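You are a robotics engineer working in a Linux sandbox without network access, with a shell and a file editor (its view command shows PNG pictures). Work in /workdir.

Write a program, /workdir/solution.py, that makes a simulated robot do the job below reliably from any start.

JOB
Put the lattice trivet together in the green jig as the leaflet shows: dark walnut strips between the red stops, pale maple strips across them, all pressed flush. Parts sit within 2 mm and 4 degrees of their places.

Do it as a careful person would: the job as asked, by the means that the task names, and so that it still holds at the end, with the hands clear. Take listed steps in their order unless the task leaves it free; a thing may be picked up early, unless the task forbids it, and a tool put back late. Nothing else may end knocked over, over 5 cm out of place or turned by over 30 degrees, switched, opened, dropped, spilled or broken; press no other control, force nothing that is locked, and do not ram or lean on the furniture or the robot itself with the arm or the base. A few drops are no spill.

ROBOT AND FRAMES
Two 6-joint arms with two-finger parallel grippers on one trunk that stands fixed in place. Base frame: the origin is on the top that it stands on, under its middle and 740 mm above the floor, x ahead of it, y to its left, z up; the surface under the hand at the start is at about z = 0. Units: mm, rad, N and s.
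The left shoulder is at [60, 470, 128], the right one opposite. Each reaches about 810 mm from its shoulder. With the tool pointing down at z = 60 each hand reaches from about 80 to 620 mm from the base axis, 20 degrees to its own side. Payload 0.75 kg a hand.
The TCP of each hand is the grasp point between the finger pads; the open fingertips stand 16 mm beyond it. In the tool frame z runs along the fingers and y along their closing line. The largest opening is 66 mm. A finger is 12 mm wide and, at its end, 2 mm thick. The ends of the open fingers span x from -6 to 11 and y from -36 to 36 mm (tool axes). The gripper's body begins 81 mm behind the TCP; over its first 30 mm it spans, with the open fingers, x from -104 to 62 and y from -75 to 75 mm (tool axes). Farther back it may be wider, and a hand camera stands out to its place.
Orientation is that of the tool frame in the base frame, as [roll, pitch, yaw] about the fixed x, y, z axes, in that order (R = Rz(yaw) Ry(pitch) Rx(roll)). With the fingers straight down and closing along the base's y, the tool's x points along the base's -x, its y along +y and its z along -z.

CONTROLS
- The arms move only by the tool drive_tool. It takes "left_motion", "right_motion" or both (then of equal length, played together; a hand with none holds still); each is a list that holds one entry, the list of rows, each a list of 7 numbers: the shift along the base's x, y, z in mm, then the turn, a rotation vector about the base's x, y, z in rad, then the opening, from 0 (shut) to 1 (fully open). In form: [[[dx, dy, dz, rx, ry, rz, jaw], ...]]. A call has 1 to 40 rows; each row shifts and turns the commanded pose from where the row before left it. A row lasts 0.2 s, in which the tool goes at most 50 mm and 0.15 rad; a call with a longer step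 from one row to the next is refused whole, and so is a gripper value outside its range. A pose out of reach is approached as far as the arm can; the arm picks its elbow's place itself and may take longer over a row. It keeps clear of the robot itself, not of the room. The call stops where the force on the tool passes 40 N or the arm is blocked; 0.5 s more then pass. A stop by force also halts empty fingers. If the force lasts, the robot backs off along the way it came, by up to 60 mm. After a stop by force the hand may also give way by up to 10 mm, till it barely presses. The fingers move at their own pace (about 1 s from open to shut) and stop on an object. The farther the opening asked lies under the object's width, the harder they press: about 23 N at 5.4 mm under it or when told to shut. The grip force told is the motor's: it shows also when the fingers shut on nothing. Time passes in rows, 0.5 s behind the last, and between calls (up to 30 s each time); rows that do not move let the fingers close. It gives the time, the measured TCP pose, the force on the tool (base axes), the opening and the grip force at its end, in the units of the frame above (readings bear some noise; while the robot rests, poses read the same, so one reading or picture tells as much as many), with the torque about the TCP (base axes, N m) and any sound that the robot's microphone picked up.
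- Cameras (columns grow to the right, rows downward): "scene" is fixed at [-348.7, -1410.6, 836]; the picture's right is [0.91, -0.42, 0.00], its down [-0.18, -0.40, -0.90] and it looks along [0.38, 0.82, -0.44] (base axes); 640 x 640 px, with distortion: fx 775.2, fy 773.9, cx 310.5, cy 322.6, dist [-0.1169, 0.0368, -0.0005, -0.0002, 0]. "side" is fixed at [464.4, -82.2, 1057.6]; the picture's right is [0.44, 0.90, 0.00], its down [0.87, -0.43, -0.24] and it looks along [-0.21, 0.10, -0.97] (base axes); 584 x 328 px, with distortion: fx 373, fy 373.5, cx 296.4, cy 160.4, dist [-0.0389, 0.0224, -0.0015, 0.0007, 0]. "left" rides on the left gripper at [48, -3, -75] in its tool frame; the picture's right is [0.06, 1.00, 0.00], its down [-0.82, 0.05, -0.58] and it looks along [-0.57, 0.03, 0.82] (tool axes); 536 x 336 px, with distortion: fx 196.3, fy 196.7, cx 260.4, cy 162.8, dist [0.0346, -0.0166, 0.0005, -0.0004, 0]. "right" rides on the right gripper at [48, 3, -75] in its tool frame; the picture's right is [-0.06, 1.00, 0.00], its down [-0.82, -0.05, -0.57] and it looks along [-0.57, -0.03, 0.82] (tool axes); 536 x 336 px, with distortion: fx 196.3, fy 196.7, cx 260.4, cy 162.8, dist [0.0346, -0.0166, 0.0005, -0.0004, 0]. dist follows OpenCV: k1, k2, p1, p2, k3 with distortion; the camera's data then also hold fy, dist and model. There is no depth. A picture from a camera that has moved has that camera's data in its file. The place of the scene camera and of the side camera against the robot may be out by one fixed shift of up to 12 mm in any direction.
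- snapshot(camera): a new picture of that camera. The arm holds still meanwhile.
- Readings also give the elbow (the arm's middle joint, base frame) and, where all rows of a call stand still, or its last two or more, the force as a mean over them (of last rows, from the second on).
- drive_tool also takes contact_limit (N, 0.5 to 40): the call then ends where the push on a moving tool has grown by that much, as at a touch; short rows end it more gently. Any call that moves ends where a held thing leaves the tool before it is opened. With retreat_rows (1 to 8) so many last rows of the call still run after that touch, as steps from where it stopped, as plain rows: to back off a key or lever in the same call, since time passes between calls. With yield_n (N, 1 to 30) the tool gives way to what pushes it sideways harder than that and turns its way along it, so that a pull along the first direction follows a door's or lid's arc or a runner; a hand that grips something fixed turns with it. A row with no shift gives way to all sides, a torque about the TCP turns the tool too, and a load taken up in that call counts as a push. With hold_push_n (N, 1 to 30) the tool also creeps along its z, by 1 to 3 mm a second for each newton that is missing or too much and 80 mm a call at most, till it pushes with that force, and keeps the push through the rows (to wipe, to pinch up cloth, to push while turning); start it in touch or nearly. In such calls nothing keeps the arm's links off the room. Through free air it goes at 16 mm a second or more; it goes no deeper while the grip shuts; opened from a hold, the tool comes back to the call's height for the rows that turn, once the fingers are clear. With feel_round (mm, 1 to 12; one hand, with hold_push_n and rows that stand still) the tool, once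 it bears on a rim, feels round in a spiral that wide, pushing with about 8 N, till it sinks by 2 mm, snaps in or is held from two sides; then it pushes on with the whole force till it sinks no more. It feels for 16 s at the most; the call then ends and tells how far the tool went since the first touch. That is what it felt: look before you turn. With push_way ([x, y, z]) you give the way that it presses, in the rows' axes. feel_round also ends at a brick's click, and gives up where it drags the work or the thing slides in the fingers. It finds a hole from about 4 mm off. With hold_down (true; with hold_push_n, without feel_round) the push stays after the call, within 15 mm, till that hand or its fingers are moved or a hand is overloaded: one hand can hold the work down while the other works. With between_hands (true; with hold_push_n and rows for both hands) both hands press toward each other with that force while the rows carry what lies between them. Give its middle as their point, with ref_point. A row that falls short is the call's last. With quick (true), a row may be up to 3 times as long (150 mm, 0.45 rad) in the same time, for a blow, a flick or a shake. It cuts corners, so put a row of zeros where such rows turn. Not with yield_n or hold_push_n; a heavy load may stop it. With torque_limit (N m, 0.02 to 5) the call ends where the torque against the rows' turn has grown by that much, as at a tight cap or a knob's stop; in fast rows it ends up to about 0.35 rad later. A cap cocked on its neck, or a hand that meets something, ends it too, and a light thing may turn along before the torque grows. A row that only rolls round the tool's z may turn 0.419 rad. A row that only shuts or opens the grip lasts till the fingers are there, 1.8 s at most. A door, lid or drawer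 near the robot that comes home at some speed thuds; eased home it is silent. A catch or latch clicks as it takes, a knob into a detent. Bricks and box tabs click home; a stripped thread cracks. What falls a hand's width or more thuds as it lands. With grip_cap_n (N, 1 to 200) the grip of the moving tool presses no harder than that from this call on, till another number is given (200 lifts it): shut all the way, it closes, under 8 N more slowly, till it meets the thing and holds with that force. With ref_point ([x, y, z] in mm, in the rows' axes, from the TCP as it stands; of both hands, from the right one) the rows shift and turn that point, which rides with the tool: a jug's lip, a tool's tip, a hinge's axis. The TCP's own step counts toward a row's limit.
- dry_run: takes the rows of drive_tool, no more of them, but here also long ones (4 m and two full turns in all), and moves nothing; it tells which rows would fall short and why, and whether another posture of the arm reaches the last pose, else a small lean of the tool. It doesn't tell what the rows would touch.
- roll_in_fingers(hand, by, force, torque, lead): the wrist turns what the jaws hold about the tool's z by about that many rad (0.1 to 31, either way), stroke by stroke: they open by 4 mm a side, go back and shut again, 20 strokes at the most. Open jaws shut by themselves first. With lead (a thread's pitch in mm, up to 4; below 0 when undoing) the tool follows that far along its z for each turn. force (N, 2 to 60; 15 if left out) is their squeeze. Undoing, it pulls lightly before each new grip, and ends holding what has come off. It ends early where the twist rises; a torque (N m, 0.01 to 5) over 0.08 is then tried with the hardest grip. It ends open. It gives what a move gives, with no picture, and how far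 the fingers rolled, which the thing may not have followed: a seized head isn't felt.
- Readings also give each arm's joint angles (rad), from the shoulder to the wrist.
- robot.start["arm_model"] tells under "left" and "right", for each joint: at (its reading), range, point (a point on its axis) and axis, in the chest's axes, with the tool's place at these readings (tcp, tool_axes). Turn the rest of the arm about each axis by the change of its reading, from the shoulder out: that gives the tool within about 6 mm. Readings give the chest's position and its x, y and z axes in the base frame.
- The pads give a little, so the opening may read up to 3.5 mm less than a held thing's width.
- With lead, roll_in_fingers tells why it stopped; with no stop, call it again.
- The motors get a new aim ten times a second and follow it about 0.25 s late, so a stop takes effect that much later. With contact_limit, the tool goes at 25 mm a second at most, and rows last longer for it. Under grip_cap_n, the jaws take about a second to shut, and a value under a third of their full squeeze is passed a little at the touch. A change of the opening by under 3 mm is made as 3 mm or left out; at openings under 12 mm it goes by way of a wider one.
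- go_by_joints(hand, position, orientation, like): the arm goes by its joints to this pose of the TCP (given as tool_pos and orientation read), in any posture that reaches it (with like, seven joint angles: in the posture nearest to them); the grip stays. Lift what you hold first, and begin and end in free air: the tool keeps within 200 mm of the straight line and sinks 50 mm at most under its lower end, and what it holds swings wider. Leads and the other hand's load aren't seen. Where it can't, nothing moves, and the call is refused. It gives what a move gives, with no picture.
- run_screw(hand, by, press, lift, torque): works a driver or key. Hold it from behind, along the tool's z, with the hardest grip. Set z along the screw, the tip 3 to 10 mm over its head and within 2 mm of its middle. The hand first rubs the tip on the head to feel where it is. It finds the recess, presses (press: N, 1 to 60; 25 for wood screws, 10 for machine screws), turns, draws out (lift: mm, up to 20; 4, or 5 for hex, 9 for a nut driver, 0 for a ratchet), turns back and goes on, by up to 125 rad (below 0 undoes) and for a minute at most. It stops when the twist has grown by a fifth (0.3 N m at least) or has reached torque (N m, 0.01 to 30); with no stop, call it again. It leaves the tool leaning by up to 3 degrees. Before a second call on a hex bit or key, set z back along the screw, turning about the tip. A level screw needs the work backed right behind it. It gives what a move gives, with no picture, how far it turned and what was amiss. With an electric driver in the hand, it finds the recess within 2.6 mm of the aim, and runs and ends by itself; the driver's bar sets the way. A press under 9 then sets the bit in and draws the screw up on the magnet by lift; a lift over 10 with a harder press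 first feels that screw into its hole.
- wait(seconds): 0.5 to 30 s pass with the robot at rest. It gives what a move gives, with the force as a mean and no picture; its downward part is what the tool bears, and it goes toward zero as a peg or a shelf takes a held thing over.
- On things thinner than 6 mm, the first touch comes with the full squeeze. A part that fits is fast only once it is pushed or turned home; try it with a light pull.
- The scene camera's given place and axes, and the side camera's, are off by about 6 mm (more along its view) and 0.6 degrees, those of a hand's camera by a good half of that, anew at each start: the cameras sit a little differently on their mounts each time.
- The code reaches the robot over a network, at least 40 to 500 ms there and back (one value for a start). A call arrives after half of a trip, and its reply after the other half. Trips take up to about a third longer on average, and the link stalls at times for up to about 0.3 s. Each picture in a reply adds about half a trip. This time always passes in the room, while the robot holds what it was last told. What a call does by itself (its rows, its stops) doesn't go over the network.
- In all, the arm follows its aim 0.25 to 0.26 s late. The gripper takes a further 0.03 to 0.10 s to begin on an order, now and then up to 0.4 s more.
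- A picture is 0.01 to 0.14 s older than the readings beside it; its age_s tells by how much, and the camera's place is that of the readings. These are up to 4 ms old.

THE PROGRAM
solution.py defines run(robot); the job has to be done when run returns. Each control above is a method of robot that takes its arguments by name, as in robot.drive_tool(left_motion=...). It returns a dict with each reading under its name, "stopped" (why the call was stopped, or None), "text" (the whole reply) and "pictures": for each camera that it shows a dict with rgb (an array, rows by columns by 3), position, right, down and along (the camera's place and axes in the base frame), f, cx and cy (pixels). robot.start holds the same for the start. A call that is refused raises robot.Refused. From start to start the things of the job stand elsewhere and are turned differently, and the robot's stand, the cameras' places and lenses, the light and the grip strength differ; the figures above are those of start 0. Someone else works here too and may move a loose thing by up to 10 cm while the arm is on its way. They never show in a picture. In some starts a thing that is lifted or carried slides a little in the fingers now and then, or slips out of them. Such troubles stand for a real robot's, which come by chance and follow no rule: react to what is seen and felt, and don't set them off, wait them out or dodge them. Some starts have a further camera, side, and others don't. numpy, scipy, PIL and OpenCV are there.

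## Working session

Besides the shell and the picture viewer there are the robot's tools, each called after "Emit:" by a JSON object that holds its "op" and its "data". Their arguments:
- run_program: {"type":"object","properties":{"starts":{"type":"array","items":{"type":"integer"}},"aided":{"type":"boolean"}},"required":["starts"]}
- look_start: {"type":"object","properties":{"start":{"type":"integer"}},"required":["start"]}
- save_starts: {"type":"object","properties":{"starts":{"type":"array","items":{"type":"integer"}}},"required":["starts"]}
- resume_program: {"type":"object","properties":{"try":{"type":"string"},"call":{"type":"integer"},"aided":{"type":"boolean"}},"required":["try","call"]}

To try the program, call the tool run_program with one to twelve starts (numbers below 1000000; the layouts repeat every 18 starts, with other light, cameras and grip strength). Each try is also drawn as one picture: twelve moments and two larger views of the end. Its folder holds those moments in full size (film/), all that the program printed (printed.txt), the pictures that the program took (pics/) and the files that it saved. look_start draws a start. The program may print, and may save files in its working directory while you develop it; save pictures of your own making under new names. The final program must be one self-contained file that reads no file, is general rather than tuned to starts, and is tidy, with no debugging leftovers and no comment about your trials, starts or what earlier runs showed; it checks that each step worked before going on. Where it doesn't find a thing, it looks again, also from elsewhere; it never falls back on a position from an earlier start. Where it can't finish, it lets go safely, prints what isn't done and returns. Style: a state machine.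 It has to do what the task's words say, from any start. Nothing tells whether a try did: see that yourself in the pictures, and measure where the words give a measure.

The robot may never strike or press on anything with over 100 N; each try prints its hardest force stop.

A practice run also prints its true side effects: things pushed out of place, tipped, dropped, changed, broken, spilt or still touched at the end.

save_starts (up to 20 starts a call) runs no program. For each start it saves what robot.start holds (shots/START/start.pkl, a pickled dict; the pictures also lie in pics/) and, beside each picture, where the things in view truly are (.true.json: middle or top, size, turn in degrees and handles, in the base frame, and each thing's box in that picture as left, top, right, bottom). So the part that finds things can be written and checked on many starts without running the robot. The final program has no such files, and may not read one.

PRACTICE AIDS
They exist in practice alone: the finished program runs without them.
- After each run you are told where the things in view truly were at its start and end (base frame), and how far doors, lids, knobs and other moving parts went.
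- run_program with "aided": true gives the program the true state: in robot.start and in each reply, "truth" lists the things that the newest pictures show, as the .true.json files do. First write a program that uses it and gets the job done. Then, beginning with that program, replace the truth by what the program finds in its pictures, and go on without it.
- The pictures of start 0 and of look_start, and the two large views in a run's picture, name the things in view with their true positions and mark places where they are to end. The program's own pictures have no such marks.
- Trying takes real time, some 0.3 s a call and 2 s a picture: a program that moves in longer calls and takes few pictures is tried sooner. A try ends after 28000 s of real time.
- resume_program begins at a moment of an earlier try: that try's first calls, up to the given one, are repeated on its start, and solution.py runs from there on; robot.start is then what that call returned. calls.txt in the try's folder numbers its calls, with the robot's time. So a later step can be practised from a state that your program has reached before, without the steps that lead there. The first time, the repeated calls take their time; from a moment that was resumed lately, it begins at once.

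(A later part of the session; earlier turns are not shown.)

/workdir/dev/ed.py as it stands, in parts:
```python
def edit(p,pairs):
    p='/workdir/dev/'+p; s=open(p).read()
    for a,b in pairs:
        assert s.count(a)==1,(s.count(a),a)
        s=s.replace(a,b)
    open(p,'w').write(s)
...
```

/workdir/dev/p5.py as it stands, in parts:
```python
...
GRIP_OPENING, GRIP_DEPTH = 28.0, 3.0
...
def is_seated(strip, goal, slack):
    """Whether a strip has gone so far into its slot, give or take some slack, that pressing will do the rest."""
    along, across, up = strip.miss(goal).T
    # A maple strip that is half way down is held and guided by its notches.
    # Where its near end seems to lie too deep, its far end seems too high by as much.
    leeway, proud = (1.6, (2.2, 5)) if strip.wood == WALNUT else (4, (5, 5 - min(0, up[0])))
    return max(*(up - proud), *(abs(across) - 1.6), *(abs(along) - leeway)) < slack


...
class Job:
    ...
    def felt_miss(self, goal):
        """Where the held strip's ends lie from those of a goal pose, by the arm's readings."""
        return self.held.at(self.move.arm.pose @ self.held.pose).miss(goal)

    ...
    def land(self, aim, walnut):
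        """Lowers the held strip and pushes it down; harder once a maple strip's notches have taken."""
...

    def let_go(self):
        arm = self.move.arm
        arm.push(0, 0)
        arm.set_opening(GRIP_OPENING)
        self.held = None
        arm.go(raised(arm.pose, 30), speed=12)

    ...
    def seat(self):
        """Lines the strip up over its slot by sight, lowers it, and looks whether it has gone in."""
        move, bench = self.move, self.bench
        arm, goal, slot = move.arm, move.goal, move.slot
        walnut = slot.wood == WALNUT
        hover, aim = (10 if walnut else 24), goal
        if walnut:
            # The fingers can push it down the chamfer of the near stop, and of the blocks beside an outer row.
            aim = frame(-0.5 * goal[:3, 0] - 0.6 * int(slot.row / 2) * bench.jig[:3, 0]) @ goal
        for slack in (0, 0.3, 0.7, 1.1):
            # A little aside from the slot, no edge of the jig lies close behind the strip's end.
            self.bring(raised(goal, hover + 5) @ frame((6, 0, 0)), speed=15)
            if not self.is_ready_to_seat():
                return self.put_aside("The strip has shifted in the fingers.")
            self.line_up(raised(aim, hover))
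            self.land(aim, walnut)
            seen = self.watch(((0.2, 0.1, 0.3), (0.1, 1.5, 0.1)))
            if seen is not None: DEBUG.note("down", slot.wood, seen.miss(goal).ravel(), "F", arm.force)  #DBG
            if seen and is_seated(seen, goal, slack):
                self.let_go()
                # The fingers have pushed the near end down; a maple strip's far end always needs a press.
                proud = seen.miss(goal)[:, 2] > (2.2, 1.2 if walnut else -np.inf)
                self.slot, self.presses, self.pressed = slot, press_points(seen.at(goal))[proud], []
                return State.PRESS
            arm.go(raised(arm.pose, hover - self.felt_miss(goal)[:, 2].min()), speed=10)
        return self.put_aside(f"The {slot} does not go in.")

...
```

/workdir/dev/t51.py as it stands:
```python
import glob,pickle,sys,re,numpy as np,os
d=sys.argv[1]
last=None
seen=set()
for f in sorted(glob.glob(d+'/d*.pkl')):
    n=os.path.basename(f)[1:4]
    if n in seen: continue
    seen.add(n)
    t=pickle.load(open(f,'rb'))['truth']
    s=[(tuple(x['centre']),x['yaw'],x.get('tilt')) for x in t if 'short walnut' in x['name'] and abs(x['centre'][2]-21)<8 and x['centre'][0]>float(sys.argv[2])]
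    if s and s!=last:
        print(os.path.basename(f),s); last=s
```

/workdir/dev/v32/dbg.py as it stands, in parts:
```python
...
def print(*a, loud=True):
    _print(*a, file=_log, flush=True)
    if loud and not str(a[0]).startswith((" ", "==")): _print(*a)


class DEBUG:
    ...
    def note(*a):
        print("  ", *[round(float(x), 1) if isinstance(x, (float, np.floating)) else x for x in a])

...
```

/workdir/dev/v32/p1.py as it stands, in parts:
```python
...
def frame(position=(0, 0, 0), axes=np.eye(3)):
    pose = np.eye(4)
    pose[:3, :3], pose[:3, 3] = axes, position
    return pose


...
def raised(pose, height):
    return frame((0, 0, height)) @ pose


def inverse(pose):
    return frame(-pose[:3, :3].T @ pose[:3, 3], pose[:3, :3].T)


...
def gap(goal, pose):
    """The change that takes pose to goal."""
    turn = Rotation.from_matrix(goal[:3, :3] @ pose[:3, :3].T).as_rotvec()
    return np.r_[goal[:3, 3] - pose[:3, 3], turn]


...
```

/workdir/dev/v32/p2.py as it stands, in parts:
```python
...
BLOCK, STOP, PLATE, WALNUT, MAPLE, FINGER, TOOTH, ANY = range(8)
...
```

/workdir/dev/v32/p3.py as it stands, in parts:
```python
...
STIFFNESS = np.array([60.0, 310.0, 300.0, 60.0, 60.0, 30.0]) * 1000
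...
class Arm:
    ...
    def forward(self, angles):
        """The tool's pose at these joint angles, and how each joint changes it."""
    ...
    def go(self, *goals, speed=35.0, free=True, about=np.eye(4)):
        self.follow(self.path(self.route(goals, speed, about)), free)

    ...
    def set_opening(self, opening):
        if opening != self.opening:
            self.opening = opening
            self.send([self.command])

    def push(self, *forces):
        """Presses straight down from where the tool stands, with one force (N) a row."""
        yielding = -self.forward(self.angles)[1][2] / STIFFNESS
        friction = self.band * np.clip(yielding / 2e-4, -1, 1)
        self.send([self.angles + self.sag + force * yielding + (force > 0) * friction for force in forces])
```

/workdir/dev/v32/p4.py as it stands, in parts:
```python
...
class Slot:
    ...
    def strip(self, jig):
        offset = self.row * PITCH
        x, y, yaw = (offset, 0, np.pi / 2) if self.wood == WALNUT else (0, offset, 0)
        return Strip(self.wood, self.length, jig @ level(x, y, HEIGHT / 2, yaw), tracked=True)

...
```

```bash
cd /workdir; for s in 026_start43 026_start46 026_start51 027_start108 025_start35; do echo "## $s"; cx=$(grep -m1 -o "truth 208.0 \[[0-9]*" runs/$s/log.txt | head -1); grep -n -E "down 4|^== (SEAT|PRESS)|row \+2|slot3\+2" runs/$s/log.txt | awk '/row \+2|slot3\+2/{if(!m)l=l"\n"$0;next} /down 4/{if(!m){print l;m=1}; print; if(++k>4) exit}' | tail -9 | cut -c1-190; done
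```

```text
## 026_start43
208:       slot3+2 walnut 124.0 [459.9  29.4  21. ] 90.0 sup 0.0 0 roll 0 like 0.0 [0, 0] truth 208.0 [413.0, 30.0, 21.0] -90.0 tilt 0 [12.0, 30.0]
223:   move left 7.5 short walnut strip in row +2 [316.  354.5   9. ] -0.0 [459.9  29.4  21. ] -90.0 [-23.8   0.   13.5] roll 0 way [[-60.0, 325.0], [54.0, 198.0], [84.0, 198.0], [84.0, 0.0]
278:       slot3+2 walnut 124.0 [460.1  29.5  21.2] 90.1 sup 1.0 27 roll 0 like 0.56 [0, 0] truth 124.0 [456.0, 30.0, 21.0] -89.0 tilt 0 [12.0, 30.0]
279:   check short walnut strip in row +2 [ 0.1 -0.3  1.3  0.1 -0.1 -0.8]
307:   down 4 [ 0.4 -0.1 -1.4  0.2 -0.4  7.8] F [ 1.3  4.3 19.7]
322:   down 4 [ 0.2  0.1 -1.2 -0.  -0.8  7.5] F [ 0.8  1.2 16.2]
335:   down 4 [ 0.1  0.2 -1.8 -0.1 -0.5  7.6] F [-1.  -0.8 18. ]
350:   down 4 [-2.   0.1 -1.3 -2.2  0.3  8.2] F [ 0.8  1.2 19.3]
363:   down 4 [-0.1 -0.2 -0.5 -0.6  1.  13.8] F [-1.8 -2.6 17.5]
## 026_start46

229:   move right 5.6 short walnut strip in row +2 [107.4  57.4   9. ] 90.3 [ 352.4 -121.2   21. ] 90.3 [-23.8   0.   13.5] roll 0 way [[-160.0, 180.0], [-160.0, 198.0], [84.0, 198.0], [84.0
268:       slot3+2 walnut 124.0 [ 353.3 -121.2   21.9] 90.1 sup 1.0 27 roll 0 like 0.8 [0, 0] truth 124.0 [357.0, -120.0, 21.0] -91.0 tilt 0 [12.0, 30.0]
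269:   check short walnut strip in row +2 [ 0.1 -0.6  0.6  0.1 -1.2  1.2]
304:   down 4 [-2.2 -1.  -1.5 -2.5  0.9  8.6] F [ 1.   2.6 15.8]
318:   down 4 [-3.1 -1.5 -1.7 -4.2  1.9 19.4] F [-0.4  1.8 16.7]
330:   down 4 [ 0.2  1.8  6.1 -0.1  2.  17.5] F [-1.   0.9 11.7]
438:   down 4 [-1.9 -0.8 -2.1 -2.4  0.2 12.4] F [-0.5  5.1 14.3]
452:   down 4 [-3.  -0.9 -1.6 -3.2  0.2  8. ] F [ 1.6  3.9 15.7]
## 026_start51
218:       slot3+2 walnut 124.0 [355.4 -68.4  21. ] 91.1 sup 0.0 0 roll 0 like 0.0 [0, 0] truth 208.0 [313.0, -70.0, 21.0] -90.0 tilt 0 [12.0, 30.0]
257:   move left 7.6 short walnut strip in row +2 [346.6  81.9  12.1] 3.3 [355.4 -68.4  21. ] -88.9 [-23.8   0.   13.5] roll 0 way [[78.0, 150.0], [78.0, 198.0], [54.0, 198.0], [54.0, 198.0]
299:       slot3+2 walnut 124.0 [356.3 -68.7  21. ] 91.1 sup 0.99 70 roll 0 like 0.83 [1, 1] truth 124.0 [357.0, -70.0, 21.0] -90.0 tilt 0 [12.0, 30.0]
300:   check short walnut strip in row +2 [-0.3 -0.9  0.3 -0.3 -0.9 -0.3]
341:   down 4 [ 0.6  0.5 -1.6  0.4 -1.6  7.3] F [ 0.8  0.6 18.5]
355:   down 4 [ 0.2  0.3 -1.7 -0.  -0.4  8.8] F [ 1.6  4.  17.9]
369:   down 4 [ 0.3  0.3 -1.1  0.  -0.4  8.8] F [-1.4 -0.5 18.3]
384:   down 4 [ 0.2  0.6 -1.4 -0.1 -0.1 10.1] F [ 0.3  1.6 20. ]
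524:   down 4 [ 0.  -0.1 -1.4  0.  -0.5 -1.4] F [ 1.5  0.6 19.9]
## 027_start108

191:   move left 11.6 short walnut strip in row +2 [349.4 353.2   7.4] -9.7 [449.5 -20.3  21. ] -90.2 [-23.8   0.   13.5] roll 0 way [[-17.0, 373.0], [54.0, 198.0], [84.0, 198.0], [84.0, 0.0
244:       slot3+2 walnut 124.0 [449.4 -20.1  21.2] 89.9 sup 1.0 26 roll 0 like 0.68 [0, 0] truth 124.0 [456.0, -19.0, 21.0] -90.0 tilt 0 [12.0, 30.0]
245:   check short walnut strip in row +2 [ 0.1  0.   0.6  0.1  0.2 -0.2]
277:   down 4 [-2.4 -0.2 -1.5 -2.7 -0.3  9.6] F [ 0.3 -0.4 17.9]
289:   down 4 [ 0.1  1.9  7.2  0.1 -0.2  7.8] F [ 3.3  4.  13.1]
305:   down 4 [-0.3 -0.4 -2.4 -0.6 -0.   8.6] F [-0.8 -1.7 16.5]
318:   down 4 [-0.1 -0.2 -2.  -0.2 -0.4  6.1] F [ 2.4  3.7 18.4]
333:   down 4 [-0.  -0.1 -1.4 -0.2  0.1  7.8] F [ 2.2  2.5 21. ]
## 025_start35
339:       slot3+2 walnut 124.0 [364.5 -28.9  20.9] 88.5 sup 0.95 36 roll 0 like 0.76 [0, 0] truth 124.0 [356.0, -20.0, 21.0] -90.0 tilt 0 [12.0, 30.0]
340:   check short walnut strip in row +2 [ 0.3 -0.1  0.1  0.3 -0.3 -0.3]
372:       slot3+2 walnut 124.0 [364.6 -29.   20.7] 88.7 sup 1.0 67 roll 0 like 0.85 [1, 0] truth 124.0 [356.0, -20.0, 21.0] -90.0 tilt 0 [12.0, 30.0]
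373:   check short walnut strip in row +2 [ 0.2 -0.4 -0.2  0.2 -0.2 -0.3]
432:   down 4 [-0.3  0.1 -1.3 -0.4 -0.8  7.4] F [ 0.   0.5 15.4]
445:   down 4 [-0.3  0.2 -0.9 -0.3  0.  -1.3] F [ 0.1  0.3 17. ]
510:   down 4 [ 0.1  0.1 -0.9  0.1 -0.  -0.5] F [ 0.7  3.6 17.6]
595:   down 4 [ 0.1 -0.1 -0.7  0.1 -0.2  0.1] F [ 0.   0.  17.1]
666:   down 4 [-2.8 -0.2 -0.2 -2.8 -0.5  0.7] F [ 1.9  2.5 18. ]
```

```bash
cd /workdir; for a in "026_start43 430" "026_start46 330" "026_start51 330" "027_start108 430"; do set -- $a; echo "## $1"; python dev/t51.py runs/$1 $2 | head -12; done
```

```text
## 026_start43
d056held.pkl [((455.0, 31.0, 25.0), -90.0, 1)]
d058held.pkl [((455.0, 30.0, 22.0), -90.0, 0)]
d060slot3+0.pkl [((456.0, 30.0, 21.0), -89.0, 0)]
d065held.pkl [((458.0, 30.0, 21.0), -90.0, 1)]
d066held.pkl [((458.0, 30.0, 21.0), -90.0, 0)]
d068held.pkl [((459.0, 30.0, 21.0), -90.0, 0)]
d090held.pkl [((455.0, 30.0, 21.0), -90.0, 1)]
d092slot3+0.pkl [((455.0, 30.0, 21.0), -90.0, 0)]
## 026_start46
d057held.pkl [((355.0, -120.0, 21.0), -90.0, 1)]
d059slot3+0.pkl [((357.0, -120.0, 21.0), -91.0, 0)]
d066held.pkl [((356.0, -120.0, 21.0), -91.0, 0)]
d067held.pkl [((358.0, -120.0, 21.0), -90.0, 0)]
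d068held.pkl [((357.0, -120.0, 21.0), -90.0, 0)]
d086held.pkl [((358.0, -120.0, 21.0), -90.0, 0)]
d088held.pkl [((358.0, -120.0, 21.0), -90.0, 1)]
d089held.pkl [((358.0, -120.0, 21.0), -89.0, 0)]
d107held.pkl [((357.0, -132.0, 24.0), 90.0, 2)]
d109held.pkl [((356.0, -132.0, 24.0), 89.0, 3)]
d124held.pkl [((356.0, -120.0, 21.0), 90.0, 1)]
d126slot3+0.pkl [((356.0, -120.0, 21.0), 90.0, 0)]
## 026_start51
d063held.pkl [((356.0, -70.0, 22.0), -90.0, 1)]
d065slot3+0.pkl [((357.0, -70.0, 21.0), -90.0, 0)]
d073held.pkl [((358.0, -70.0, 21.0), -90.0, 1)]
d074held.pkl [((361.0, -70.0, 21.0), -94.0, 0)]
d077held.pkl [((361.0, -70.0, 21.0), -93.0, 0)]
d078held.pkl [((361.0, -70.0, 21.0), -94.0, 0)]
d079held.pkl [((362.0, -70.0, 21.0), -93.0, 0)]
d094held.pkl [((356.0, -70.0, 21.0), -90.0, 0)]
d096slot3+0.pkl [((355.0, -70.0, 21.0), -90.0, 0)]
## 027_start108
d056held.pkl [((453.0, -19.0, 25.0), -89.0, 1)]
d058held.pkl [((454.0, -19.0, 24.0), -90.0, 1)]
d060slot3+0.pkl [((456.0, -19.0, 21.0), -90.0, 0)]
d065held.pkl [((456.0, -20.0, 21.0), -90.0, 1)]
d066held.pkl [((457.0, -20.0, 21.0), -90.0, 0)]
d067held.pkl [((457.0, -19.0, 21.0), -90.0, 0)]
d068held.pkl [((457.0, -20.0, 21.0), -90.0, 0)]
d069held.pkl [((457.0, -20.0, 21.0), -90.0, 1)]
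d070held.pkl [((457.0, -20.0, 21.0), -90.0, 0)]
d071held.pkl [((457.0, -20.0, 21.0), -90.0, 1)]
d072held.pkl [((457.0, -20.0, 21.0), -90.0, 0)]
d082held.pkl [((457.0, -20.0, 21.0), -90.0, 1)]
```

```bash
cd /workdir; python - <<'E'
exec(open('/workdir/dev/ed.py').read())
edit('p3.py',[
('''    def push(self, *forces):
        """Presses straight down from where the tool stands, with one force (N) a row."""
        yielding = -self.forward(self.angles)[1][2] / STIFFNESS
''','''    def push(self, *forces, way=(0, 0, -1)):
        """Presses from where the tool stands, straight down or another way, with one force (N) a row."""
        yielding = way @ self.forward(self.angles)[1][:3] / STIFFNESS
'''),
])
edit('p5.py',[
('''    """Whether a strip has gone so far into its slot, give or take some slack, that pressing will do the rest."""
''','''    """Whether a strip has gone so far into its slot that pressing will do the rest; slack widens the slot."""
'''),
('''    # Where its near end seems to lie too deep, its far end seems too high by as much.
    leeway, proud = (1.6, (2.2, 5)) if strip.wood == WALNUT else (4, (5, 5 - min(0, up[0])))
    return max(*(up - proud), *(abs(across) - 1.6), *(abs(along) - leeway)) < slack
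''','''    # Where its near end seems to lie too deep, its far end seems too high as well.
    leeway, proud = (1.6, (2.2, 5)) if strip.wood == WALNUT else (4, (5, 3.6 + abs(up[0])))
    return (up < proud).all() and abs(across).max() < 1.6 + slack and abs(along).max() < leeway + slack
'''),
('''        hover, aim = (10 if walnut else 24), goal
        if walnut:
            # The fingers can push it down the chamfer of the near stop, and of the blocks beside an outer row.
            aim = frame(-0.5 * goal[:3, 0] - 0.6 * int(slot.row / 2) * bench.jig[:3, 0]) @ goal
''','''        # A walnut strip is aimed at the chamfer of the near stop, down which the fingers can push it.
        # An outer row has blocks on its inner side only: there it is set down beside them and slid home.
        back, inward = -goal[:3, 0] * walnut, -bench.jig[:3, 0] * int(slot.row / 2) * walnut
        hover, aim = (10 if walnut else 24), frame(0.5 * back - 0.7 * inward) @ goal
'''),
('''            self.land(aim, walnut)
''','''            self.land(aim, walnut)
            if inward.any():
                arm.push(3, 6, 6, way=inward + 0.3 * back - (0, 0, 0.5))
                DEBUG.note("slid", self.felt_miss(goal).ravel(), "F", arm.force)  #DBG
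'''),
])
E
dev/build.sh; python -c "
import numpy as np
print((0,0,-1) @ np.ones((3,6)))"
```

```text
1967 ../solution.py
[-1. -1. -1. -1. -1. -1.]
```

Emit:
{"op": "run_program", "data": {"starts": [304,306,307,43,46,51], "aided": true}}

```text
start 304: the program ran to its end; ended at 801 s after 544 calls; force stops 0; side effects: none; picture: runs/035_start304/film.png
truly, at the start (base frame, mm): long walnut strip middle [317.0, 37.0, 9.0], turned 8.0 degrees; long walnut strip middle [380.0, 133.0, 9.0], turned 3.0 degrees; long walnut strip middle [355.0, 185.0, 9.0], turned -3.0 degrees; short walnut strip middle [292.0, 87.0, 9.0], turned 2.0 degrees; short walnut strip middle [284.0, 255.0, 9.0], turned 15.0 degrees; long maple strip middle [348.0, -288.0, 9.0], turned 1.0 degrees; long maple strip middle [475.0, -381.0, 9.0], turned 2.0 degrees; long maple strip middle [348.0, -434.0, 9.0], turned 11.0 degrees; short maple strip middle [303.0, -336.0, 9.0], turned -2.0 degrees; short maple strip middle [486.0, -545.0, 9.0], turned 7.0 degrees; leaflet middle [623.0, -54.0, 133.0], turned -92.0 degrees; buffing cloth middle [390.0, 415.0, 21.0], its own corners [[401.0, 412.0, 1.0], [413.0, 489.0, 1.0], [316.0, 429.0, 1.0], [355.0, 295.0, 10.0]], 19% lying open
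truly, at the end (base frame, mm): long walnut strip middle [371.0, -120.0, 21.0], turned 90.0 degrees; long walnut strip middle [329.0, -120.0, 21.0], turned -90.0 degrees; long walnut strip middle [413.0, -120.0, 21.0], turned -90.0 degrees; short walnut strip middle [287.0, -120.0, 21.0], turned -90.0 degrees; short walnut strip middle [455.0, -120.0, 21.0], turned -90.0 degrees; long maple strip middle [371.0, -162.0, 21.0], turned 0.0 degrees; long maple strip middle [371.0, -78.0, 21.0], turned 0.0 degrees; long maple strip middle [371.0, -120.0, 21.0], turned 0.0 degrees; short maple strip middle [371.0, -204.0, 21.0], turned 0.0 degrees; short maple strip middle [371.0, -36.0, 21.0], turned 0.0 degrees; buffing cloth middle [390.0, 415.0, 21.0], its own corners [[401.0, 412.0, 1.0], [413.0, 489.0, 1.0], [316.0, 429.0, 1.0], [355.0, 295.0, 10.0]], 19% lying open; tread board middle [246.0, -836.0, 9.0], turned 0.0 degrees
The strip no longer lies as it did.
The strip has shifted in the fingers.
All ten strips lie flush in their places.

start 306: the program ran to its end; ended at 597 s after 433 calls; force stops 0; side effects: none; picture: runs/035_start306/film.png
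truly, at the start (base frame, mm): long walnut strip middle [330.0, 139.0, 9.0], turned 0.0 degrees; long walnut strip middle [330.0, 232.0, 9.0], turned 5.0 degrees; long walnut strip middle [351.0, 292.0, 9.0], turned -1.0 degrees; short walnut strip middle [324.0, 174.0, 9.0], turned -3.0 degrees; short walnut strip middle [354.0, 354.0, 9.0], turned -9.0 degrees; long maple strip middle [328.0, -174.0, 9.0], turned 1.0 degrees; long maple strip middle [368.0, -265.0, 9.0], turned 5.0 degrees; long maple strip middle [314.0, -329.0, 9.0], turned 2.0 degrees; short maple strip middle [250.0, -223.0, 9.0], turned -180.0 degrees; short maple strip middle [253.0, -429.0, 9.0], turned 129.0 degrees; leaflet middle [616.0, 21.0, 133.0], turned -86.0 degrees; buffing cloth middle [390.0, 515.0, 21.0], its own corners [[401.0, 512.0, 1.0], [413.0, 589.0, 1.0], [316.0, 529.0, 1.0], [355.0, 395.0, 10.0]], 19% lying open
truly, at the end (base frame, mm): long walnut strip middle [413.0, -19.0, 21.0], turned -90.0 degrees; long walnut strip middle [329.0, -19.0, 21.0], turned -90.0 degrees; long walnut strip middle [371.0, -19.0, 21.0], turned -90.0 degrees; short walnut strip middle [287.0, -20.0, 21.0], turned -90.0 degrees; short walnut strip middle [455.0, -20.0, 21.0], turned -90.0 degrees; long maple strip middle [371.0, -62.0, 21.0], turned 0.0 degrees; long maple strip middle [371.0, -20.0, 21.0], turned 0.0 degrees; long maple strip middle [371.0, 22.0, 21.0], turned 0.0 degrees; short maple strip middle [371.0, -104.0, 21.0], turned 180.0 degrees; short maple strip middle [371.0, 65.0, 21.0], turned 0.0 degrees; buffing cloth middle [390.0, 515.0, 21.0], its own corners [[401.0, 512.0, 1.0], [413.0, 589.0, 1.0], [316.0, 529.0, 1.0], [355.0, 395.0, 10.0]], 19% lying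 open; tread board middle [246.0, -736.0, 9.0], turned 0.0 degrees
The strip has shifted in the fingers.
All ten strips lie flush in their places.

start 307: the program ran to its end; ended at 1186 s after 658 calls; force stops 0; side effects: none; picture: runs/035_start307/film.png
truly, at the start (base frame, mm): long walnut strip middle [412.0, 144.0, 9.0], turned 1.0 degrees; long walnut strip middle [402.0, 230.0, 9.0], turned 2.0 degrees; long walnut strip middle [338.0, 289.0, 9.0], turned -2.0 degrees; short walnut strip middle [324.0, 179.0, 9.0], turned -2.0 degrees; short walnut strip middle [428.0, 343.0, 9.0], turned 11.0 degrees; long maple strip middle [231.0, -164.0, 9.0], turned -10.0 degrees; long maple strip middle [371.0, -288.0, 9.0], turned 0.0 degrees; long maple strip middle [359.0, -321.0, 9.0], turned 0.0 degrees; short maple strip middle [427.0, -186.0, 9.0], turned -11.0 degrees; short maple strip middle [269.0, -394.0, 9.0], turned 4.0 degrees; leaflet middle [631.0, -2.0, 133.0], turned -89.0 degrees; buffing cloth middle [390.0, 515.0, 21.0], its own corners [[401.0, 512.0, 1.0], [413.0, 589.0, 1.0], [316.0, 529.0, 1.0], [355.0, 395.0, 10.0]], 19% lying open
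truly, at the end (base frame, mm): long walnut strip middle [413.0, -19.0, 21.0], turned -90.0 degrees; long walnut strip middle [371.0, -19.0, 21.0], turned -90.0 degrees; long walnut strip middle [329.0, -19.0, 21.0], turned -90.0 degrees; short walnut strip middle [287.0, -20.0, 21.0], turned -90.0 degrees; short walnut strip middle [455.0, -20.0, 21.0], turned -90.0 degrees; long maple strip middle [371.0, -20.0, 21.0], turned 0.0 degrees; long maple strip middle [371.0, -62.0, 21.0], turned 0.0 degrees; long maple strip middle [371.0, 22.0, 21.0], turned 0.0 degrees; short maple strip middle [371.0, -104.0, 21.0], turned 0.0 degrees; short maple strip middle [370.0, 65.0, 21.0], turned 180.0 degrees; buffing cloth middle [390.0, 515.0, 21.0], its own corners [[401.0, 512.0, 1.0], [413.0, 589.0, 1.0], [316.0, 529.0, 1.0], [355.0, 395.0, 10.0]], 19% lying open; tread board middle [246.0, -736.0, 9.0], turned 0.0 degrees
The strip no longer lies as it did.
The short walnut strip in row -2 is not in its place.
The short walnut strip in row -2 is not in its place.
The strip no longer lies as it did.
The fingers did not close on the strip as they should.
The strip no longer lies as it did.
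CARRY: stopped in row 7 (right hand): the held thing left the tool; the commanded pose is now the measured one
CARRY: stopped in row 1 (right hand): the held thing left the tool; the commanded pose is now the measured one
All ten strips lie flush in their places.

start 43: the program ran to its end; ended at 748 s after 465 calls; force stops 0; side effects: none; picture: runs/035_start43/film.png
truly, at the start (base frame, mm): long walnut strip middle [358.0, 200.0, 9.0], turned -4.0 degrees; long walnut strip middle [321.0, 298.0, 9.0], turned -1.0 degrees; long walnut strip middle [360.0, 341.0, 9.0], turned 2.0 degrees; short walnut strip middle [322.0, 261.0, 9.0], turned -1.0 degrees; short walnut strip middle [278.0, 398.0, 9.0], turned -17.0 degrees; long maple strip middle [330.0, -136.0, 9.0], turned 3.0 degrees; long maple strip middle [371.0, -235.0, 9.0], turned 2.0 degrees; long maple strip middle [359.0, -271.0, 9.0], turned 0.0 degrees; short maple strip middle [284.0, -185.0, 9.0], turned 4.0 degrees; short maple strip middle [385.0, -364.0, 9.0], turned -120.0 degrees; leaflet middle [630.0, 20.0, 133.0], turned -89.0 degrees; buffing cloth middle [390.0, 565.0, 21.0], its own corners [[401.0, 562.0, 1.0], [413.0, 639.0, 1.0], [317.0, 579.0, 1.0], [355.0, 445.0, 10.0]], 19% lying open
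truly, at the end (base frame, mm): long walnut strip middle [413.0, 30.0, 21.0], turned -90.0 degrees; long walnut strip middle [329.0, 30.0, 21.0], turned -90.0 degrees; long walnut strip middle [371.0, 30.0, 21.0], turned -90.0 degrees; short walnut strip middle [287.0, 30.0, 21.0], turned -90.0 degrees; short walnut strip middle [455.0, 30.0, 21.0], turned -90.0 degrees; long maple strip middle [371.0, -12.0, 21.0], turned 0.0 degrees; long maple strip middle [371.0, 30.0, 21.0], turned 0.0 degrees; long maple strip middle [371.0, 72.0, 21.0], turned -180.0 degrees; short maple strip middle [371.0, -54.0, 21.0], turned 0.0 degrees; short maple strip middle [370.0, 114.0, 21.0], turned 0.0 degrees; buffing cloth middle [390.0, 565.0, 21.0], its own corners [[401.0, 562.0, 1.0], [413.0, 639.0, 1.0], [317.0, 579.0, 1.0], [355.0, 445.0, 10.0]], 19% lying open; tread board middle [246.0, -686.0, 9.0], turned -1.0 degrees; leg board middle [301.0, -855.0, 60.0], turned -92.0 degrees
The strip no longer lies as it did.
CARRY: stopped in row 8 (left hand): the held thing left the tool; the commanded pose is now the measured one
All ten strips lie flush in their places.

start 46: the program ran to its end; ended at 996 s after 548 calls; force stops 0; side effects: none; picture: runs/035_start46/film.png
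truly, at the start (base frame, mm): long walnut strip middle [284.0, 46.0, 9.0], turned -4.0 degrees; long walnut strip middle [269.0, 130.0, 9.0], turned 1.0 degrees; long walnut strip middle [331.0, 174.0, 9.0], turned -1.0 degrees; short walnut strip middle [207.0, 89.0, 9.0], turned 6.0 degrees; short walnut strip middle [276.0, 258.0, 9.0], turned 13.0 degrees; long maple strip middle [274.0, -284.0, 9.0], turned -8.0 degrees; long maple strip middle [223.0, -378.0, 9.0], turned 2.0 degrees; long maple strip middle [317.0, -419.0, 9.0], turned -1.0 degrees; short maple strip middle [286.0, -339.0, 9.0], turned -3.0 degrees; short maple strip middle [301.0, -488.0, 9.0], turned -33.0 degrees; leaflet middle [517.0, -183.0, 133.0], turned -90.0 degrees; buffing cloth middle [290.0, 415.0, 21.0], its own corners [[301.0, 412.0, 1.0], [313.0, 489.0, 1.0], [217.0, 429.0, 1.0], [255.0, 295.0, 10.0]], 19% lying open
truly, at the end (base frame, mm): long walnut strip middle [271.0, -120.0, 21.0], turned -90.0 degrees; long walnut strip middle [229.0, -120.0, 21.0], turned -90.0 degrees; long walnut strip middle [313.0, -120.0, 21.0], turned -90.0 degrees; short walnut strip middle [187.0, -120.0, 21.0], turned -90.0 degrees; short walnut strip middle [355.0, -120.0, 21.0], turned -90.0 degrees; long maple strip middle [271.0, -162.0, 21.0], turned 0.0 degrees; long maple strip middle [271.0, -78.0, 21.0], turned 180.0 degrees; long maple strip middle [271.0, -120.0, 21.0], turned 0.0 degrees; short maple strip middle [270.0, -36.0, 21.0], turned 0.0 degrees; short maple strip middle [271.0, -204.0, 21.0], turned 0.0 degrees; buffing cloth middle [290.0, 415.0, 21.0], its own corners [[301.0, 412.0, 1.0], [313.0, 489.0, 1.0], [217.0, 429.0, 1.0], [255.0, 295.0, 10.0]],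 19% lying open; leaflet middle [517.0, -183.0, 133.0], turned -90.0 degrees; cork rubbing block middle [416.0, 760.0, 25.0], turned -70.0 degrees
The strip no longer lies as it did.
The strip has shifted in the fingers.
CARRY: stopped in row 4 (right hand): the held thing left the tool; the commanded pose is now the measured one
A fallen strip has been tipped over.
All ten strips lie flush in their places.

start 51: the program ran to its end; ended at 967 s after 654 calls; force stops 0; side effects: none; picture: runs/035_start51/film.png
truly, at the start (base frame, mm): long walnut strip middle [189.0, 81.0, 9.0], turned 5.0 degrees; long walnut strip middle [234.0, 191.0, 9.0], turned 0.0 degrees; long walnut strip middle [219.0, 229.0, 9.0], turned 2.0 degrees; short walnut strip middle [278.0, 126.0, 9.0], turned 2.0 degrees; short walnut strip middle [300.0, 295.0, 9.0], turned 32.0 degrees; long maple strip middle [206.0, -222.0, 9.0], turned -2.0 degrees; long maple strip middle [175.0, -317.0, 9.0], turned -2.0 degrees; long maple strip middle [260.0, -355.0, 9.0], turned 0.0 degrees; short maple strip middle [326.0, -268.0, 9.0], turned 7.0 degrees; short maple strip middle [246.0, -446.0, 9.0], turned -114.0 degrees; leaflet middle [530.0, -94.0, 133.0], turned -90.0 degrees; buffing cloth middle [290.0, 465.0, 21.0], its own corners [[301.0, 462.0, 1.0], [313.0, 539.0, 1.0], [216.0, 479.0, 1.0], [255.0, 345.0, 10.0]], 19% lying open
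truly, at the end (base frame, mm): long walnut strip middle [313.0, -70.0, 21.0], turned -90.0 degrees; long walnut strip middle [229.0, -70.0, 21.0], turned -90.0 degrees; long walnut strip middle [271.0, -70.0, 21.0], turned -90.0 degrees; short walnut strip middle [187.0, -70.0, 21.0], turned -90.0 degrees; short walnut strip middle [355.0, -70.0, 21.0], turned -90.0 degrees; long maple strip middle [271.0, -112.0, 21.0], turned 0.0 degrees; long maple strip middle [271.0, -28.0, 21.0], turned -180.0 degrees; long maple strip middle [271.0, -70.0, 21.0], turned 0.0 degrees; short maple strip middle [271.0, -154.0, 21.0], turned 0.0 degrees; short maple strip middle [271.0, 14.0, 21.0], turned -180.0 degrees; buffing cloth middle [290.0, 465.0, 21.0], its own corners [[301.0, 462.0, 1.0], [313.0, 539.0, 1.0], [216.0, 479.0, 1.0], [255.0, 345.0, 10.0]], 19% lying open; tread board middle [146.0, -786.0, 9.0], turned 0.0 degrees; cork rubbing block middle [416.0, 810.0, 25.0], turned -70.0 degrees; leaflet middle [530.0, -94.0, 133.0], turned -90.0 degrees
The long maple strip in row -1 does not go in.
The long maple strip in row -1 does not go in.
The short walnut strip in row +2 is not in its place.
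All ten strips lie flush in their places.
```

```bash
cd /workdir; for s in 304 306 307 43 46 51; do echo "## $s"; grep -B1 -A5 "^   slid" runs/035_start$s/log.txt | grep -E "pushed|slid|held|down|^==" | cut -c1-175; done
```

```text
## 304
   pushed [ 0.   0.7 -0.9  0.   1.2 -0.7] F [1.7 2.9 8.3]
   slid [-0.6  0.8 -0.6 -0.6  0.5 -0.2] F [-9.6  0.5  2.5]
       held walnut 124.0 [ 288.4 -123.7   20.5] 88.9 sup 0.87 90 roll 0 like 0.0 [0, 1] truth 124.0 [287.0, -120.0, 21.0] -90.0 tilt 1 [12.0, 30.0]
   down 3 [-0.7 -0.2 -0.9 -0.7 -1.1 -0.2] F [-9.6  0.5  2.5]
== PRESS t=409.1 pic=61
   pushed [-0.  -0.1 -0.8 -0.   0.2 -1. ] F [3.2 2.7 9. ]
   slid [-0.4  1.3 -0.9 -0.4  1.5 -1. ] F [6.1 1.1 7.6]
       held walnut 124.0 [ 455.1 -125.2   20.1] 89.5 sup 0.82 73 roll 0 like 0.0 [0, 1] truth 124.0 [455.0, -120.0, 21.0] -90.0 tilt 0 [12.0, 30.0]
   down 3 [-0.4  0.5 -1.1 -0.4  0.7 -0.7] F [6.1 1.1 7.6]
== PRESS t=498.5 pic=71
## 306
   pushed [ 0.2 -1.3 -0.9  0.2 -1.5 -0.3] F [-0.6 -1.6 10.3]
   slid [-0.7  0.2 -1.  -0.7  0.3  0.1] F [-7.1 -1.4  7. ]
       held walnut 124.0 [282.3 -19.7  20.5] -89.8 sup 0.92 80 roll 0 like 0.0 [0, 1] truth 124.0 [287.0, -19.0, 21.0] -90.0 tilt 0 [12.0, 30.0]
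   down 3 [-0.4  0.7 -0.3 -0.4  0.7 -0.7] F [-7.1 -1.4  7. ]
== PRESS t=223.7 pic=37
   pushed [ 0.6 -0.4 -0.6  0.6 -0.4 -0.5] F [-5.   3.9  2.2]
   slid [ 0.5  0.2 -0.4  0.5  0.2 -0.3] F [14.3 -9.   4.8]
       held walnut 124.0 [450.  -19.4  20.8] -89.6 sup 0.84 71 roll 0 like 0.0 [0, 1] truth 124.0 [456.0, -19.0, 21.0] -89.0 tilt 0 [12.0, 31.0]
   down 3 [ 0.1  0.3 -0.2  0.1  0.5 -0.3] F [14.3 -9.   4.8]
== PRESS t=268.3 pic=43
## 307
   pushed [ 0.7 -0.7  0.3  0.7 -0.8  1. ] F [ 1.4 -2.5  8.8]
   slid [ 0.2 -1.5  0.4  0.2 -1.5  1.2] F [-7.1 -4.4  5.9]
       held walnut 124.0 [288.7 -22.3  20.9] -89.6 sup 0.91 83 roll 0 like 0.0 [0, 1] truth 124.0 [286.0, -20.0, 21.0] -89.0 tilt 1 [12.0, 30.0]
   down 3 [-0.2 -1.1  0.1 -0.2 -0.5 -0.2] F [-7.1 -4.4  5.9]
== PRESS t=400.3 pic=50
   pushed [ 0.3 -0.3 -1.1  0.3 -0.  -0.3] F [ 1.4  3.3 12.8]
   slid [-1.  -0.8 -1.2 -1.  -1.  -0.3] F [-10.2  -1.8   6.3]
       held walnut 124.0 [290.8 -22.8  20.4] 90.0 sup 0.84 100 roll 0 like 0.0 [0, 1] truth 124.0 [287.0, -20.0, 21.0] -90.0 tilt 0 [12.0, 30.0]
   down 3 [-0.3 -1.1 -0.5 -0.3 -1.4 -0.6] F [-10.2  -1.8   6.3]
== PRESS t=670.0 pic=85
   pushed [ 0.1 -0.7  3.2  0.1 -1.5  3. ] F [ 4.  -3.8  4.7]
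   slid [ 0.  -1.   1.8  0.  -2.1  1.3] F [ 6.7 -2.  -0.9]
       held walnut 124.0 [456.5 -22.3  23.3] -90.0 sup 0.95 73 roll 1 like 0.0 [0, 1] truth 124.0 [455.0, -20.0, 23.0] -90.0 tilt 1 [13.0, 33.0]
   down 3 [ 0.2 -0.8  1.6  0.2 -1.2  2.9] F [ 6.7 -2.  -0.9]
== PRESS t=725.2 pic=91
## 43
   pushed [-0.3 -0.3 -1.1 -0.3 -0.6 -1.9] F [ 1.1 -2.3  9.7]
   slid [-1.2  1.3 -1.1 -1.2  1.1 -1.5] F [-7.3 -0.7  7. ]
       held walnut 124.0 [292.4  30.   19.9] -89.9 sup 0.94 88 roll 0 like 0.0 [0, 1] truth 124.0 [287.0, 30.0, 21.0] -90.0 tilt 0 [12.0, 30.0]
   down 3 [-0.4  0.5 -1.4 -0.4  0.6 -0.8] F [-7.3 -0.7  7. ]
== PRESS t=258.1 pic=40
   pushed [-0.2 -0.6 -0.7 -0.3 -1.1 -1.5] F [ 2.7 -3.   4.1]
   slid [-0.8 -0.3 -0.8 -0.8 -0.6 -1.5] F [11.3 -4.2  4.2]
       held walnut 124.0 [459.   29.7  20.4] -90.1 sup 0.88 77 roll 0 like 0.0 [0, 1] truth 124.0 [455.0, 30.0, 21.0] -90.0 tilt 1 [12.0, 30.0]
   down 3 [-0.1 -0.7 -0.9 -0.1 -1.  -0.3] F [11.3 -4.2  4.2]
== PRESS t=309.6 pic=49
## 46
   pushed [ 0.6  0.1 -1.1  0.6  0.8 -0.5] F [-0.3  1.3  7.1]
   slid [-0.2  0.  -0.9 -0.2  0.9 -0.5] F [-8.   2.3  5.6]
       held walnut 124.0 [ 185.3 -122.1   20.3] -89.3 sup 0.96 73 roll 0 like 0.0 [0, 1] truth 124.0 [187.0, -120.0, 21.0] -90.0 tilt 1 [12.0, 30.0]
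   down 3 [-0.2  0.4 -0.7 -0.2  1.1 -0.7] F [-8.   2.3  5.6]
== PRESS t=375.2 pic=44
   pushed [ 0.3 -0.4 -1.3  0.3 -0.6 -1. ] F [-2.   1.   9.9]
   slid [-0.1 -0.1 -1.  -0.1 -0.2 -0.9] F [5.6 0.  8.4]
       held walnut 124.0 [ 353.2 -120.7   21.2] 90.3 sup 0.88 72 roll 0 like 0.0 [0, 1] truth 124.0 [356.0, -120.0, 21.0] -90.0 tilt 0 [12.0, 30.0]
   down 3 [ 0.6 -0.7 -1.1  0.6 -0.8  1.4] F [5.6 0.  8.4]
== PRESS t=471.3 pic=53
## 51
   pushed [ 0.3 -1.2 -0.4  0.3 -1.4 -0.1] F [ 0.1 -1.8  8.8]
   slid [-1.5  0.  -0.6 -1.5  0.3 -0.4] F [-7.6 -0.6  7.1]
       held walnut 124.0 [188.4 -71.2  20.4] -88.8 sup 0.93 84 roll 0 like 0.0 [0, 1] truth 124.0 [187.0, -70.0, 21.0] -90.0 tilt 1 [12.0, 30.0]
   down 3 [-0.3  0.9 -0.8 -0.3  1.2 -0.4] F [-7.6 -0.6  7.1]
== PRESS t=313.7 pic=43
   pushed [-0.9 -0.3  3.6 -0.9  0.1  4.3] F [-1.4 -0.5  3.7]
   slid [-0.6 -2.9  3.5 -0.6 -3.3  3.5] F [ 8.4 -4.3  5.1]
       held walnut 124.0 [352.9 -68.4  24.2] -89.2 sup 0.95 81 roll 0 like 0.0 [0, 1] truth 124.0 [353.0, -69.0, 25.0] -90.0 tilt 0 [16.0, 34.0]
   down 3 [-0.1 -2.1  2.9 -0.1 -2.6  3.6] F [ 8.4 -4.3  5.1]
   pushed [ 0.4 -0.2 -0.5  0.4  0.3 -0.4] F [-2.3  3.8  7.1]
   slid [ 0.3  0.3 -0.3  0.3  0.5 -0.2] F [ 8.2 -2.5  4.8]
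       held walnut 124.0 [356.4 -68.6  20.3] -88.9 sup 0.9 74 roll 0 like 0.0 [0, 1] truth 124.0 [357.0, -70.0, 21.0] -90.0 tilt 0 [12.0, 30.0]
   down 3 [ 0.3  1.1 -0.8  0.3  1.1 -0.7] F [ 8.2 -2.5  4.8]
== PRESS t=373.6 pic=51
   pushed [-1.2 -0.   0.  -1.2  0.2  0.5] F [ 4.4  7.8 11.5]
   slid [-1.9  1.3  0.1 -1.9  1.7  0.3] F [9.6 5.5 6. ]
       held walnut 124.0 [354.5 -69.   20.5] 91.2 sup 0.85 86 roll 0 like 0.0 [0, 1] truth 124.0 [355.0, -70.0, 21.0] -90.0 tilt 0 [12.0, 30.0]
   down 3 [-0.6  0.7 -0.4 -0.6  1.  -0.5] F [9.6 5.5 6. ]
== PRESS t=676.5 pic=92
```

```bash
cd /workdir; python dev/t51.py runs/035_start51 330; grep -E "down 4|does not|not in its|check short" runs/035_start51/log.txt | head -40
```

```text
d049held.pkl [((353.0, -69.0, 25.0), -90.0, 0)]
d051held.pkl [((357.0, -70.0, 21.0), -90.0, 0)]
d057held.pkl [((357.0, -70.0, 21.0), -90.0, 1)]
d058held.pkl [((357.0, -70.0, 21.0), -90.0, 0)]
d059held.pkl [((357.0, -70.0, 21.0), -90.0, 1)]
d060held.pkl [((357.0, -70.0, 21.0), -90.0, 0)]
d061held.pkl [((357.0, -70.0, 21.0), -90.0, 1)]
d062held.pkl [((357.0, -70.0, 21.0), -90.0, 0)]
d063held.pkl [((358.0, -70.0, 21.0), -90.0, 1)]
d064slot3+0.pkl [((358.0, -70.0, 21.0), -90.0, 0)]
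d072held.pkl [((358.0, -70.0, 21.0), -90.0, 1)]
d073held.pkl [((358.0, -70.0, 21.0), -90.0, 0)]
d074held.pkl [((358.0, -70.0, 21.0), -90.0, 1)]
d075held.pkl [((358.0, -70.0, 21.0), -90.0, 0)]
d076held.pkl [((358.0, -70.0, 21.0), -90.0, 1)]
d077held.pkl [((358.0, -70.0, 21.0), -90.0, 0)]
d078held.pkl [((358.0, -70.0, 21.0), -90.0, 1)]
d079slot3+0.pkl [((358.0, -70.0, 21.0), -90.0, 0)]
d092held.pkl [((355.0, -70.0, 21.0), -90.0, 0)]
d116slot4+1.pkl [((355.0, -69.0, 21.0), -90.0, 0)]
d121held.pkl [((355.0, -70.0, 21.0), -90.0, 0)]
   check short walnut strip in row -2 [-0.  -0.1 -0.6 -0.  -0.5 -0.7]
   check short walnut strip in row -2 [-0.  -0.6 -0.1 -0.  -0.8 -0.1]
   check short walnut strip in row +2 [ 0.1 -0.4  0.9  0.1 -0.8  0.7]
   down 4 [-0.2  0.1 -1.6 -0.4 -0.2  7.8] F [ 0.3  1.3 16.8]
   down 4 [ 0.2  0.3 -1.5 -0.  -0.3  8. ] F [ 1.7  2.5 18.1]
   down 4 [ 0.1  0.3 -1.7 -0.1 -0.3  7.2] F [-1.5 -0.4 18.3]
   down 4 [ 0.1  0.3 -1.5 -0.1  0.1  8.5] F [ 1.8  1.4 19.8]
The long maple strip in row -1 does not go in.
   check short walnut strip in row -2 None
   check short walnut strip in row +2 [ 0.2 -1.7  0.7  0.2 -1.6  0. ]
   check short walnut strip in row +2 [ 0.1 -1.3  1.   0.1 -1.   1. ]
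   check short walnut strip in row -2 [-0.1  0.2 -1.5 -0.1  0.2 -0.3]
   down 4 [-0.   0.2 -1.2 -0.2 -0.5  7.2] F [-0.1  1.  18.1]
   down 4 [ 0.1  0.5 -1.4 -0.1 -0.4  6.8] F [ 0.6  0.8 20.9]
   down 4 [ 0.   0.3 -1.5 -0.2  0.   7.8] F [ 1.2  2.6 18.8]
   down 4 [ 0.2  0.2 -1.3 -0.   0.2  8.3] F [-0.1 -0.3 18.9]
The long maple strip in row -1 does not go in.
   check short walnut strip in row -2 None
   check short walnut strip in row +2 [-0.1 -1.5  0.6 -0.1 -1.5  0.6]
   check short walnut strip in row +2 [-0.1 -1.5  0.8 -0.1 -0.7  1.8]
   check short walnut strip in row -2 [-0.1 -0.1 -1.  -0.1 -0.6 -0.4]
   check short walnut strip in row +2 None
   check short walnut strip in row +2 [ 0.4 -0.9  1.1  0.4 -1.8  0.7]
   check short walnut strip in row +2 [-0.1  0.2 -2.9 -0.1  0.2 -2.6]
   check short walnut strip in row +2 [-0.5 -2.4 -0.3 -0.5 -3.   0.1]
   check short walnut strip in row +2 [ 0.1 -2.3 -0.6  0.1 -2.7 -0.6]
   check short walnut strip in row +2 None
The short walnut strip in row +2 is not in its place.
   check short walnut strip in row -2 [-0.1 -0.1 -0.7 -0.1 -0.4 -0.3]
   check short walnut strip in row +2 [-0.   0.2 -0.6 -0.   0.5 -0.3]
   down 4 [ 0.  -0.1 -1.2  0.  -0.3 -1.2] F [ 1.   2.2 20.9]
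   down 4 [-0.1 -0.  -0.9 -0.1 -0.3 -1.9] F [ 1.2  3.2 17.8]
   down 4 [-0.2  0.3 -0.5 -0.2  0.1 -1.3] F [ 1.4  2.2 20.1]
   down 4 [-2.5 -0.3 -0.9 -2.5 -0.3  0.6] F [ 0.1  0.2 18. ]
   check short maple strip in row -2 [ 0.  -0.3 -0.   0.  -0.4 -0.6]
   down 4 [ 0.2 -1.   6.   0.2 -0.7  6.1] F [0.1 4.4 4. ]
   down 4 [ 0.2 -0.4 -1.   0.2 -0.3 -0.3] F [ 3.7  7.4 15. ]
   check short maple strip in row +2 None
   check short maple strip in row -2 [ 0.1  0.2  0.7  0.1 -0.5  0.3]
   check short maple strip in row +2 [ 0.1 -0.2  0.4  0.1 -0.1 -0.5]
```

```bash
cd /workdir; cp dev/v32/p3.py dev/p3.py; python - <<'E'
exec(open('/workdir/dev/ed.py').read())
edit('p5.py',[
('''        # An outer row has blocks on its inner side only: there it is set down beside them and slid home.
        back, inward = -goal[:3, 0] * walnut, -bench.jig[:3, 0] * int(slot.row / 2) * walnut
        hover, aim = (10 if walnut else 24), frame(0.5 * back - 0.7 * inward) @ goal
''','''        # An outer row has blocks on its inner side only: it is set down beside them, and a finger slides it home.
        back, inward = -goal[:3, 0] * walnut, -bench.jig[:3, 0] * int(slot.row / 2) * walnut
        hover, aim = (10 if walnut else 24), frame(0.5 * back - 0.6 * inward) @ goal
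'''),
('''            if inward.any():
                arm.push(3, 6, 6, way=inward + 0.3 * back - (0, 0, 0.5))
                DEBUG.note("slid", self.felt_miss(goal).ravel(), "F", arm.force)  #DBG
''',''),
('''            if seen and is_seated(seen, goal, slack):
                self.let_go()
''','''            if seen and is_seated(seen, aim, slack):
                tool = raised(goal, 1) @ inverse(self.held.pose)
                self.let_go([frame(11 * inward) @ tool, tool] if inward.any() else [])
'''),
('''    def let_go(self):
        arm = self.move.arm
        arm.push(0, 0)
        arm.set_opening(GRIP_OPENING)
        self.held = None
''','''    def let_go(self, stroke=()):
        """Opens the fingers and lifts them; before that, they may make a stroke through some poses of the tool."""
        arm = self.move.arm
        arm.push(0, 0)
        arm.set_opening(GRIP_OPENING)
        self.held = None
        for tool in stroke:
            arm.go(tool, speed=4, free=False)
            DEBUG.note("slid", gap(arm.pose, tool)[:3], "F", arm.force)  #DBG
'''),
])
E
dev/build.sh; grep -n -A32 "def seat" dev/p5.py
```

```text
1969 ../solution.py
602:    def seat(self):
603-        """Lines the strip up over its slot by sight, lowers it, and looks whether it has gone in."""
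604-        move, bench = self.move, self.bench
605-        arm, goal, slot = move.arm, move.goal, move.slot
606-        walnut = slot.wood == WALNUT
607-        # A walnut strip is aimed at the chamfer of the near stop, down which the fingers can push it.
608-        # An outer row has blocks on its inner side only: it is set down beside them, and a finger slides it home.
609-        back, inward = -goal[:3, 0] * walnut, -bench.jig[:3, 0] * int(slot.row / 2) * walnut
610-        hover, aim = (10 if walnut else 24), frame(0.5 * back - 0.6 * inward) @ goal
611-        for slack in (0, 0.3, 0.7, 1.1):
612-            # A little aside from the slot, no edge of the jig lies close behind the strip's end.
613-            self.bring(raised(goal, hover + 5) @ frame((6, 0, 0)), speed=15)
614-            if not self.is_ready_to_seat():
615-                return self.put_aside("The strip has shifted in the fingers.")
616-            self.line_up(raised(aim, hover))
617-            self.land(aim, walnut)
618-            seen = self.watch(((0.2, 0.1, 0.3), (0.1, 1.5, 0.1)))
619-            if seen is not None: DEBUG.note("down", slot.wood, seen.miss(goal).ravel(), "F", arm.force)  #DBG
620-            if seen and is_seated(seen, aim, slack):
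621-                tool = raised(goal, 1) @ inverse(self.held.pose)
622-                self.let_go([frame(11 * inward) @ tool, tool] if inward.any() else [])
623-                # The fingers have pushed the near end down; a maple strip's far end always needs a press.
624-                proud = seen.miss(goal)[:, 2] > (2.2, 1.2 if walnut else -np.inf)
625-                self.slot, self.presses, self.pressed = slot, press_points(seen.at(goal))[proud], []
626-                return State.PRESS
627-            arm.go(raised(arm.pose, hover - self.felt_miss(goal)[:, 2].min()), speed=10)
628-        return self.put_aside(f"The {slot} does not go in.")
629-
630-    def press(self):
631-        """Presses the strip flush with the shut fingertips."""
632-        bench, slot = self.bench, self.slot
633-        bench.filled.append(slot)
634-        self.pressed.append(slot)
```

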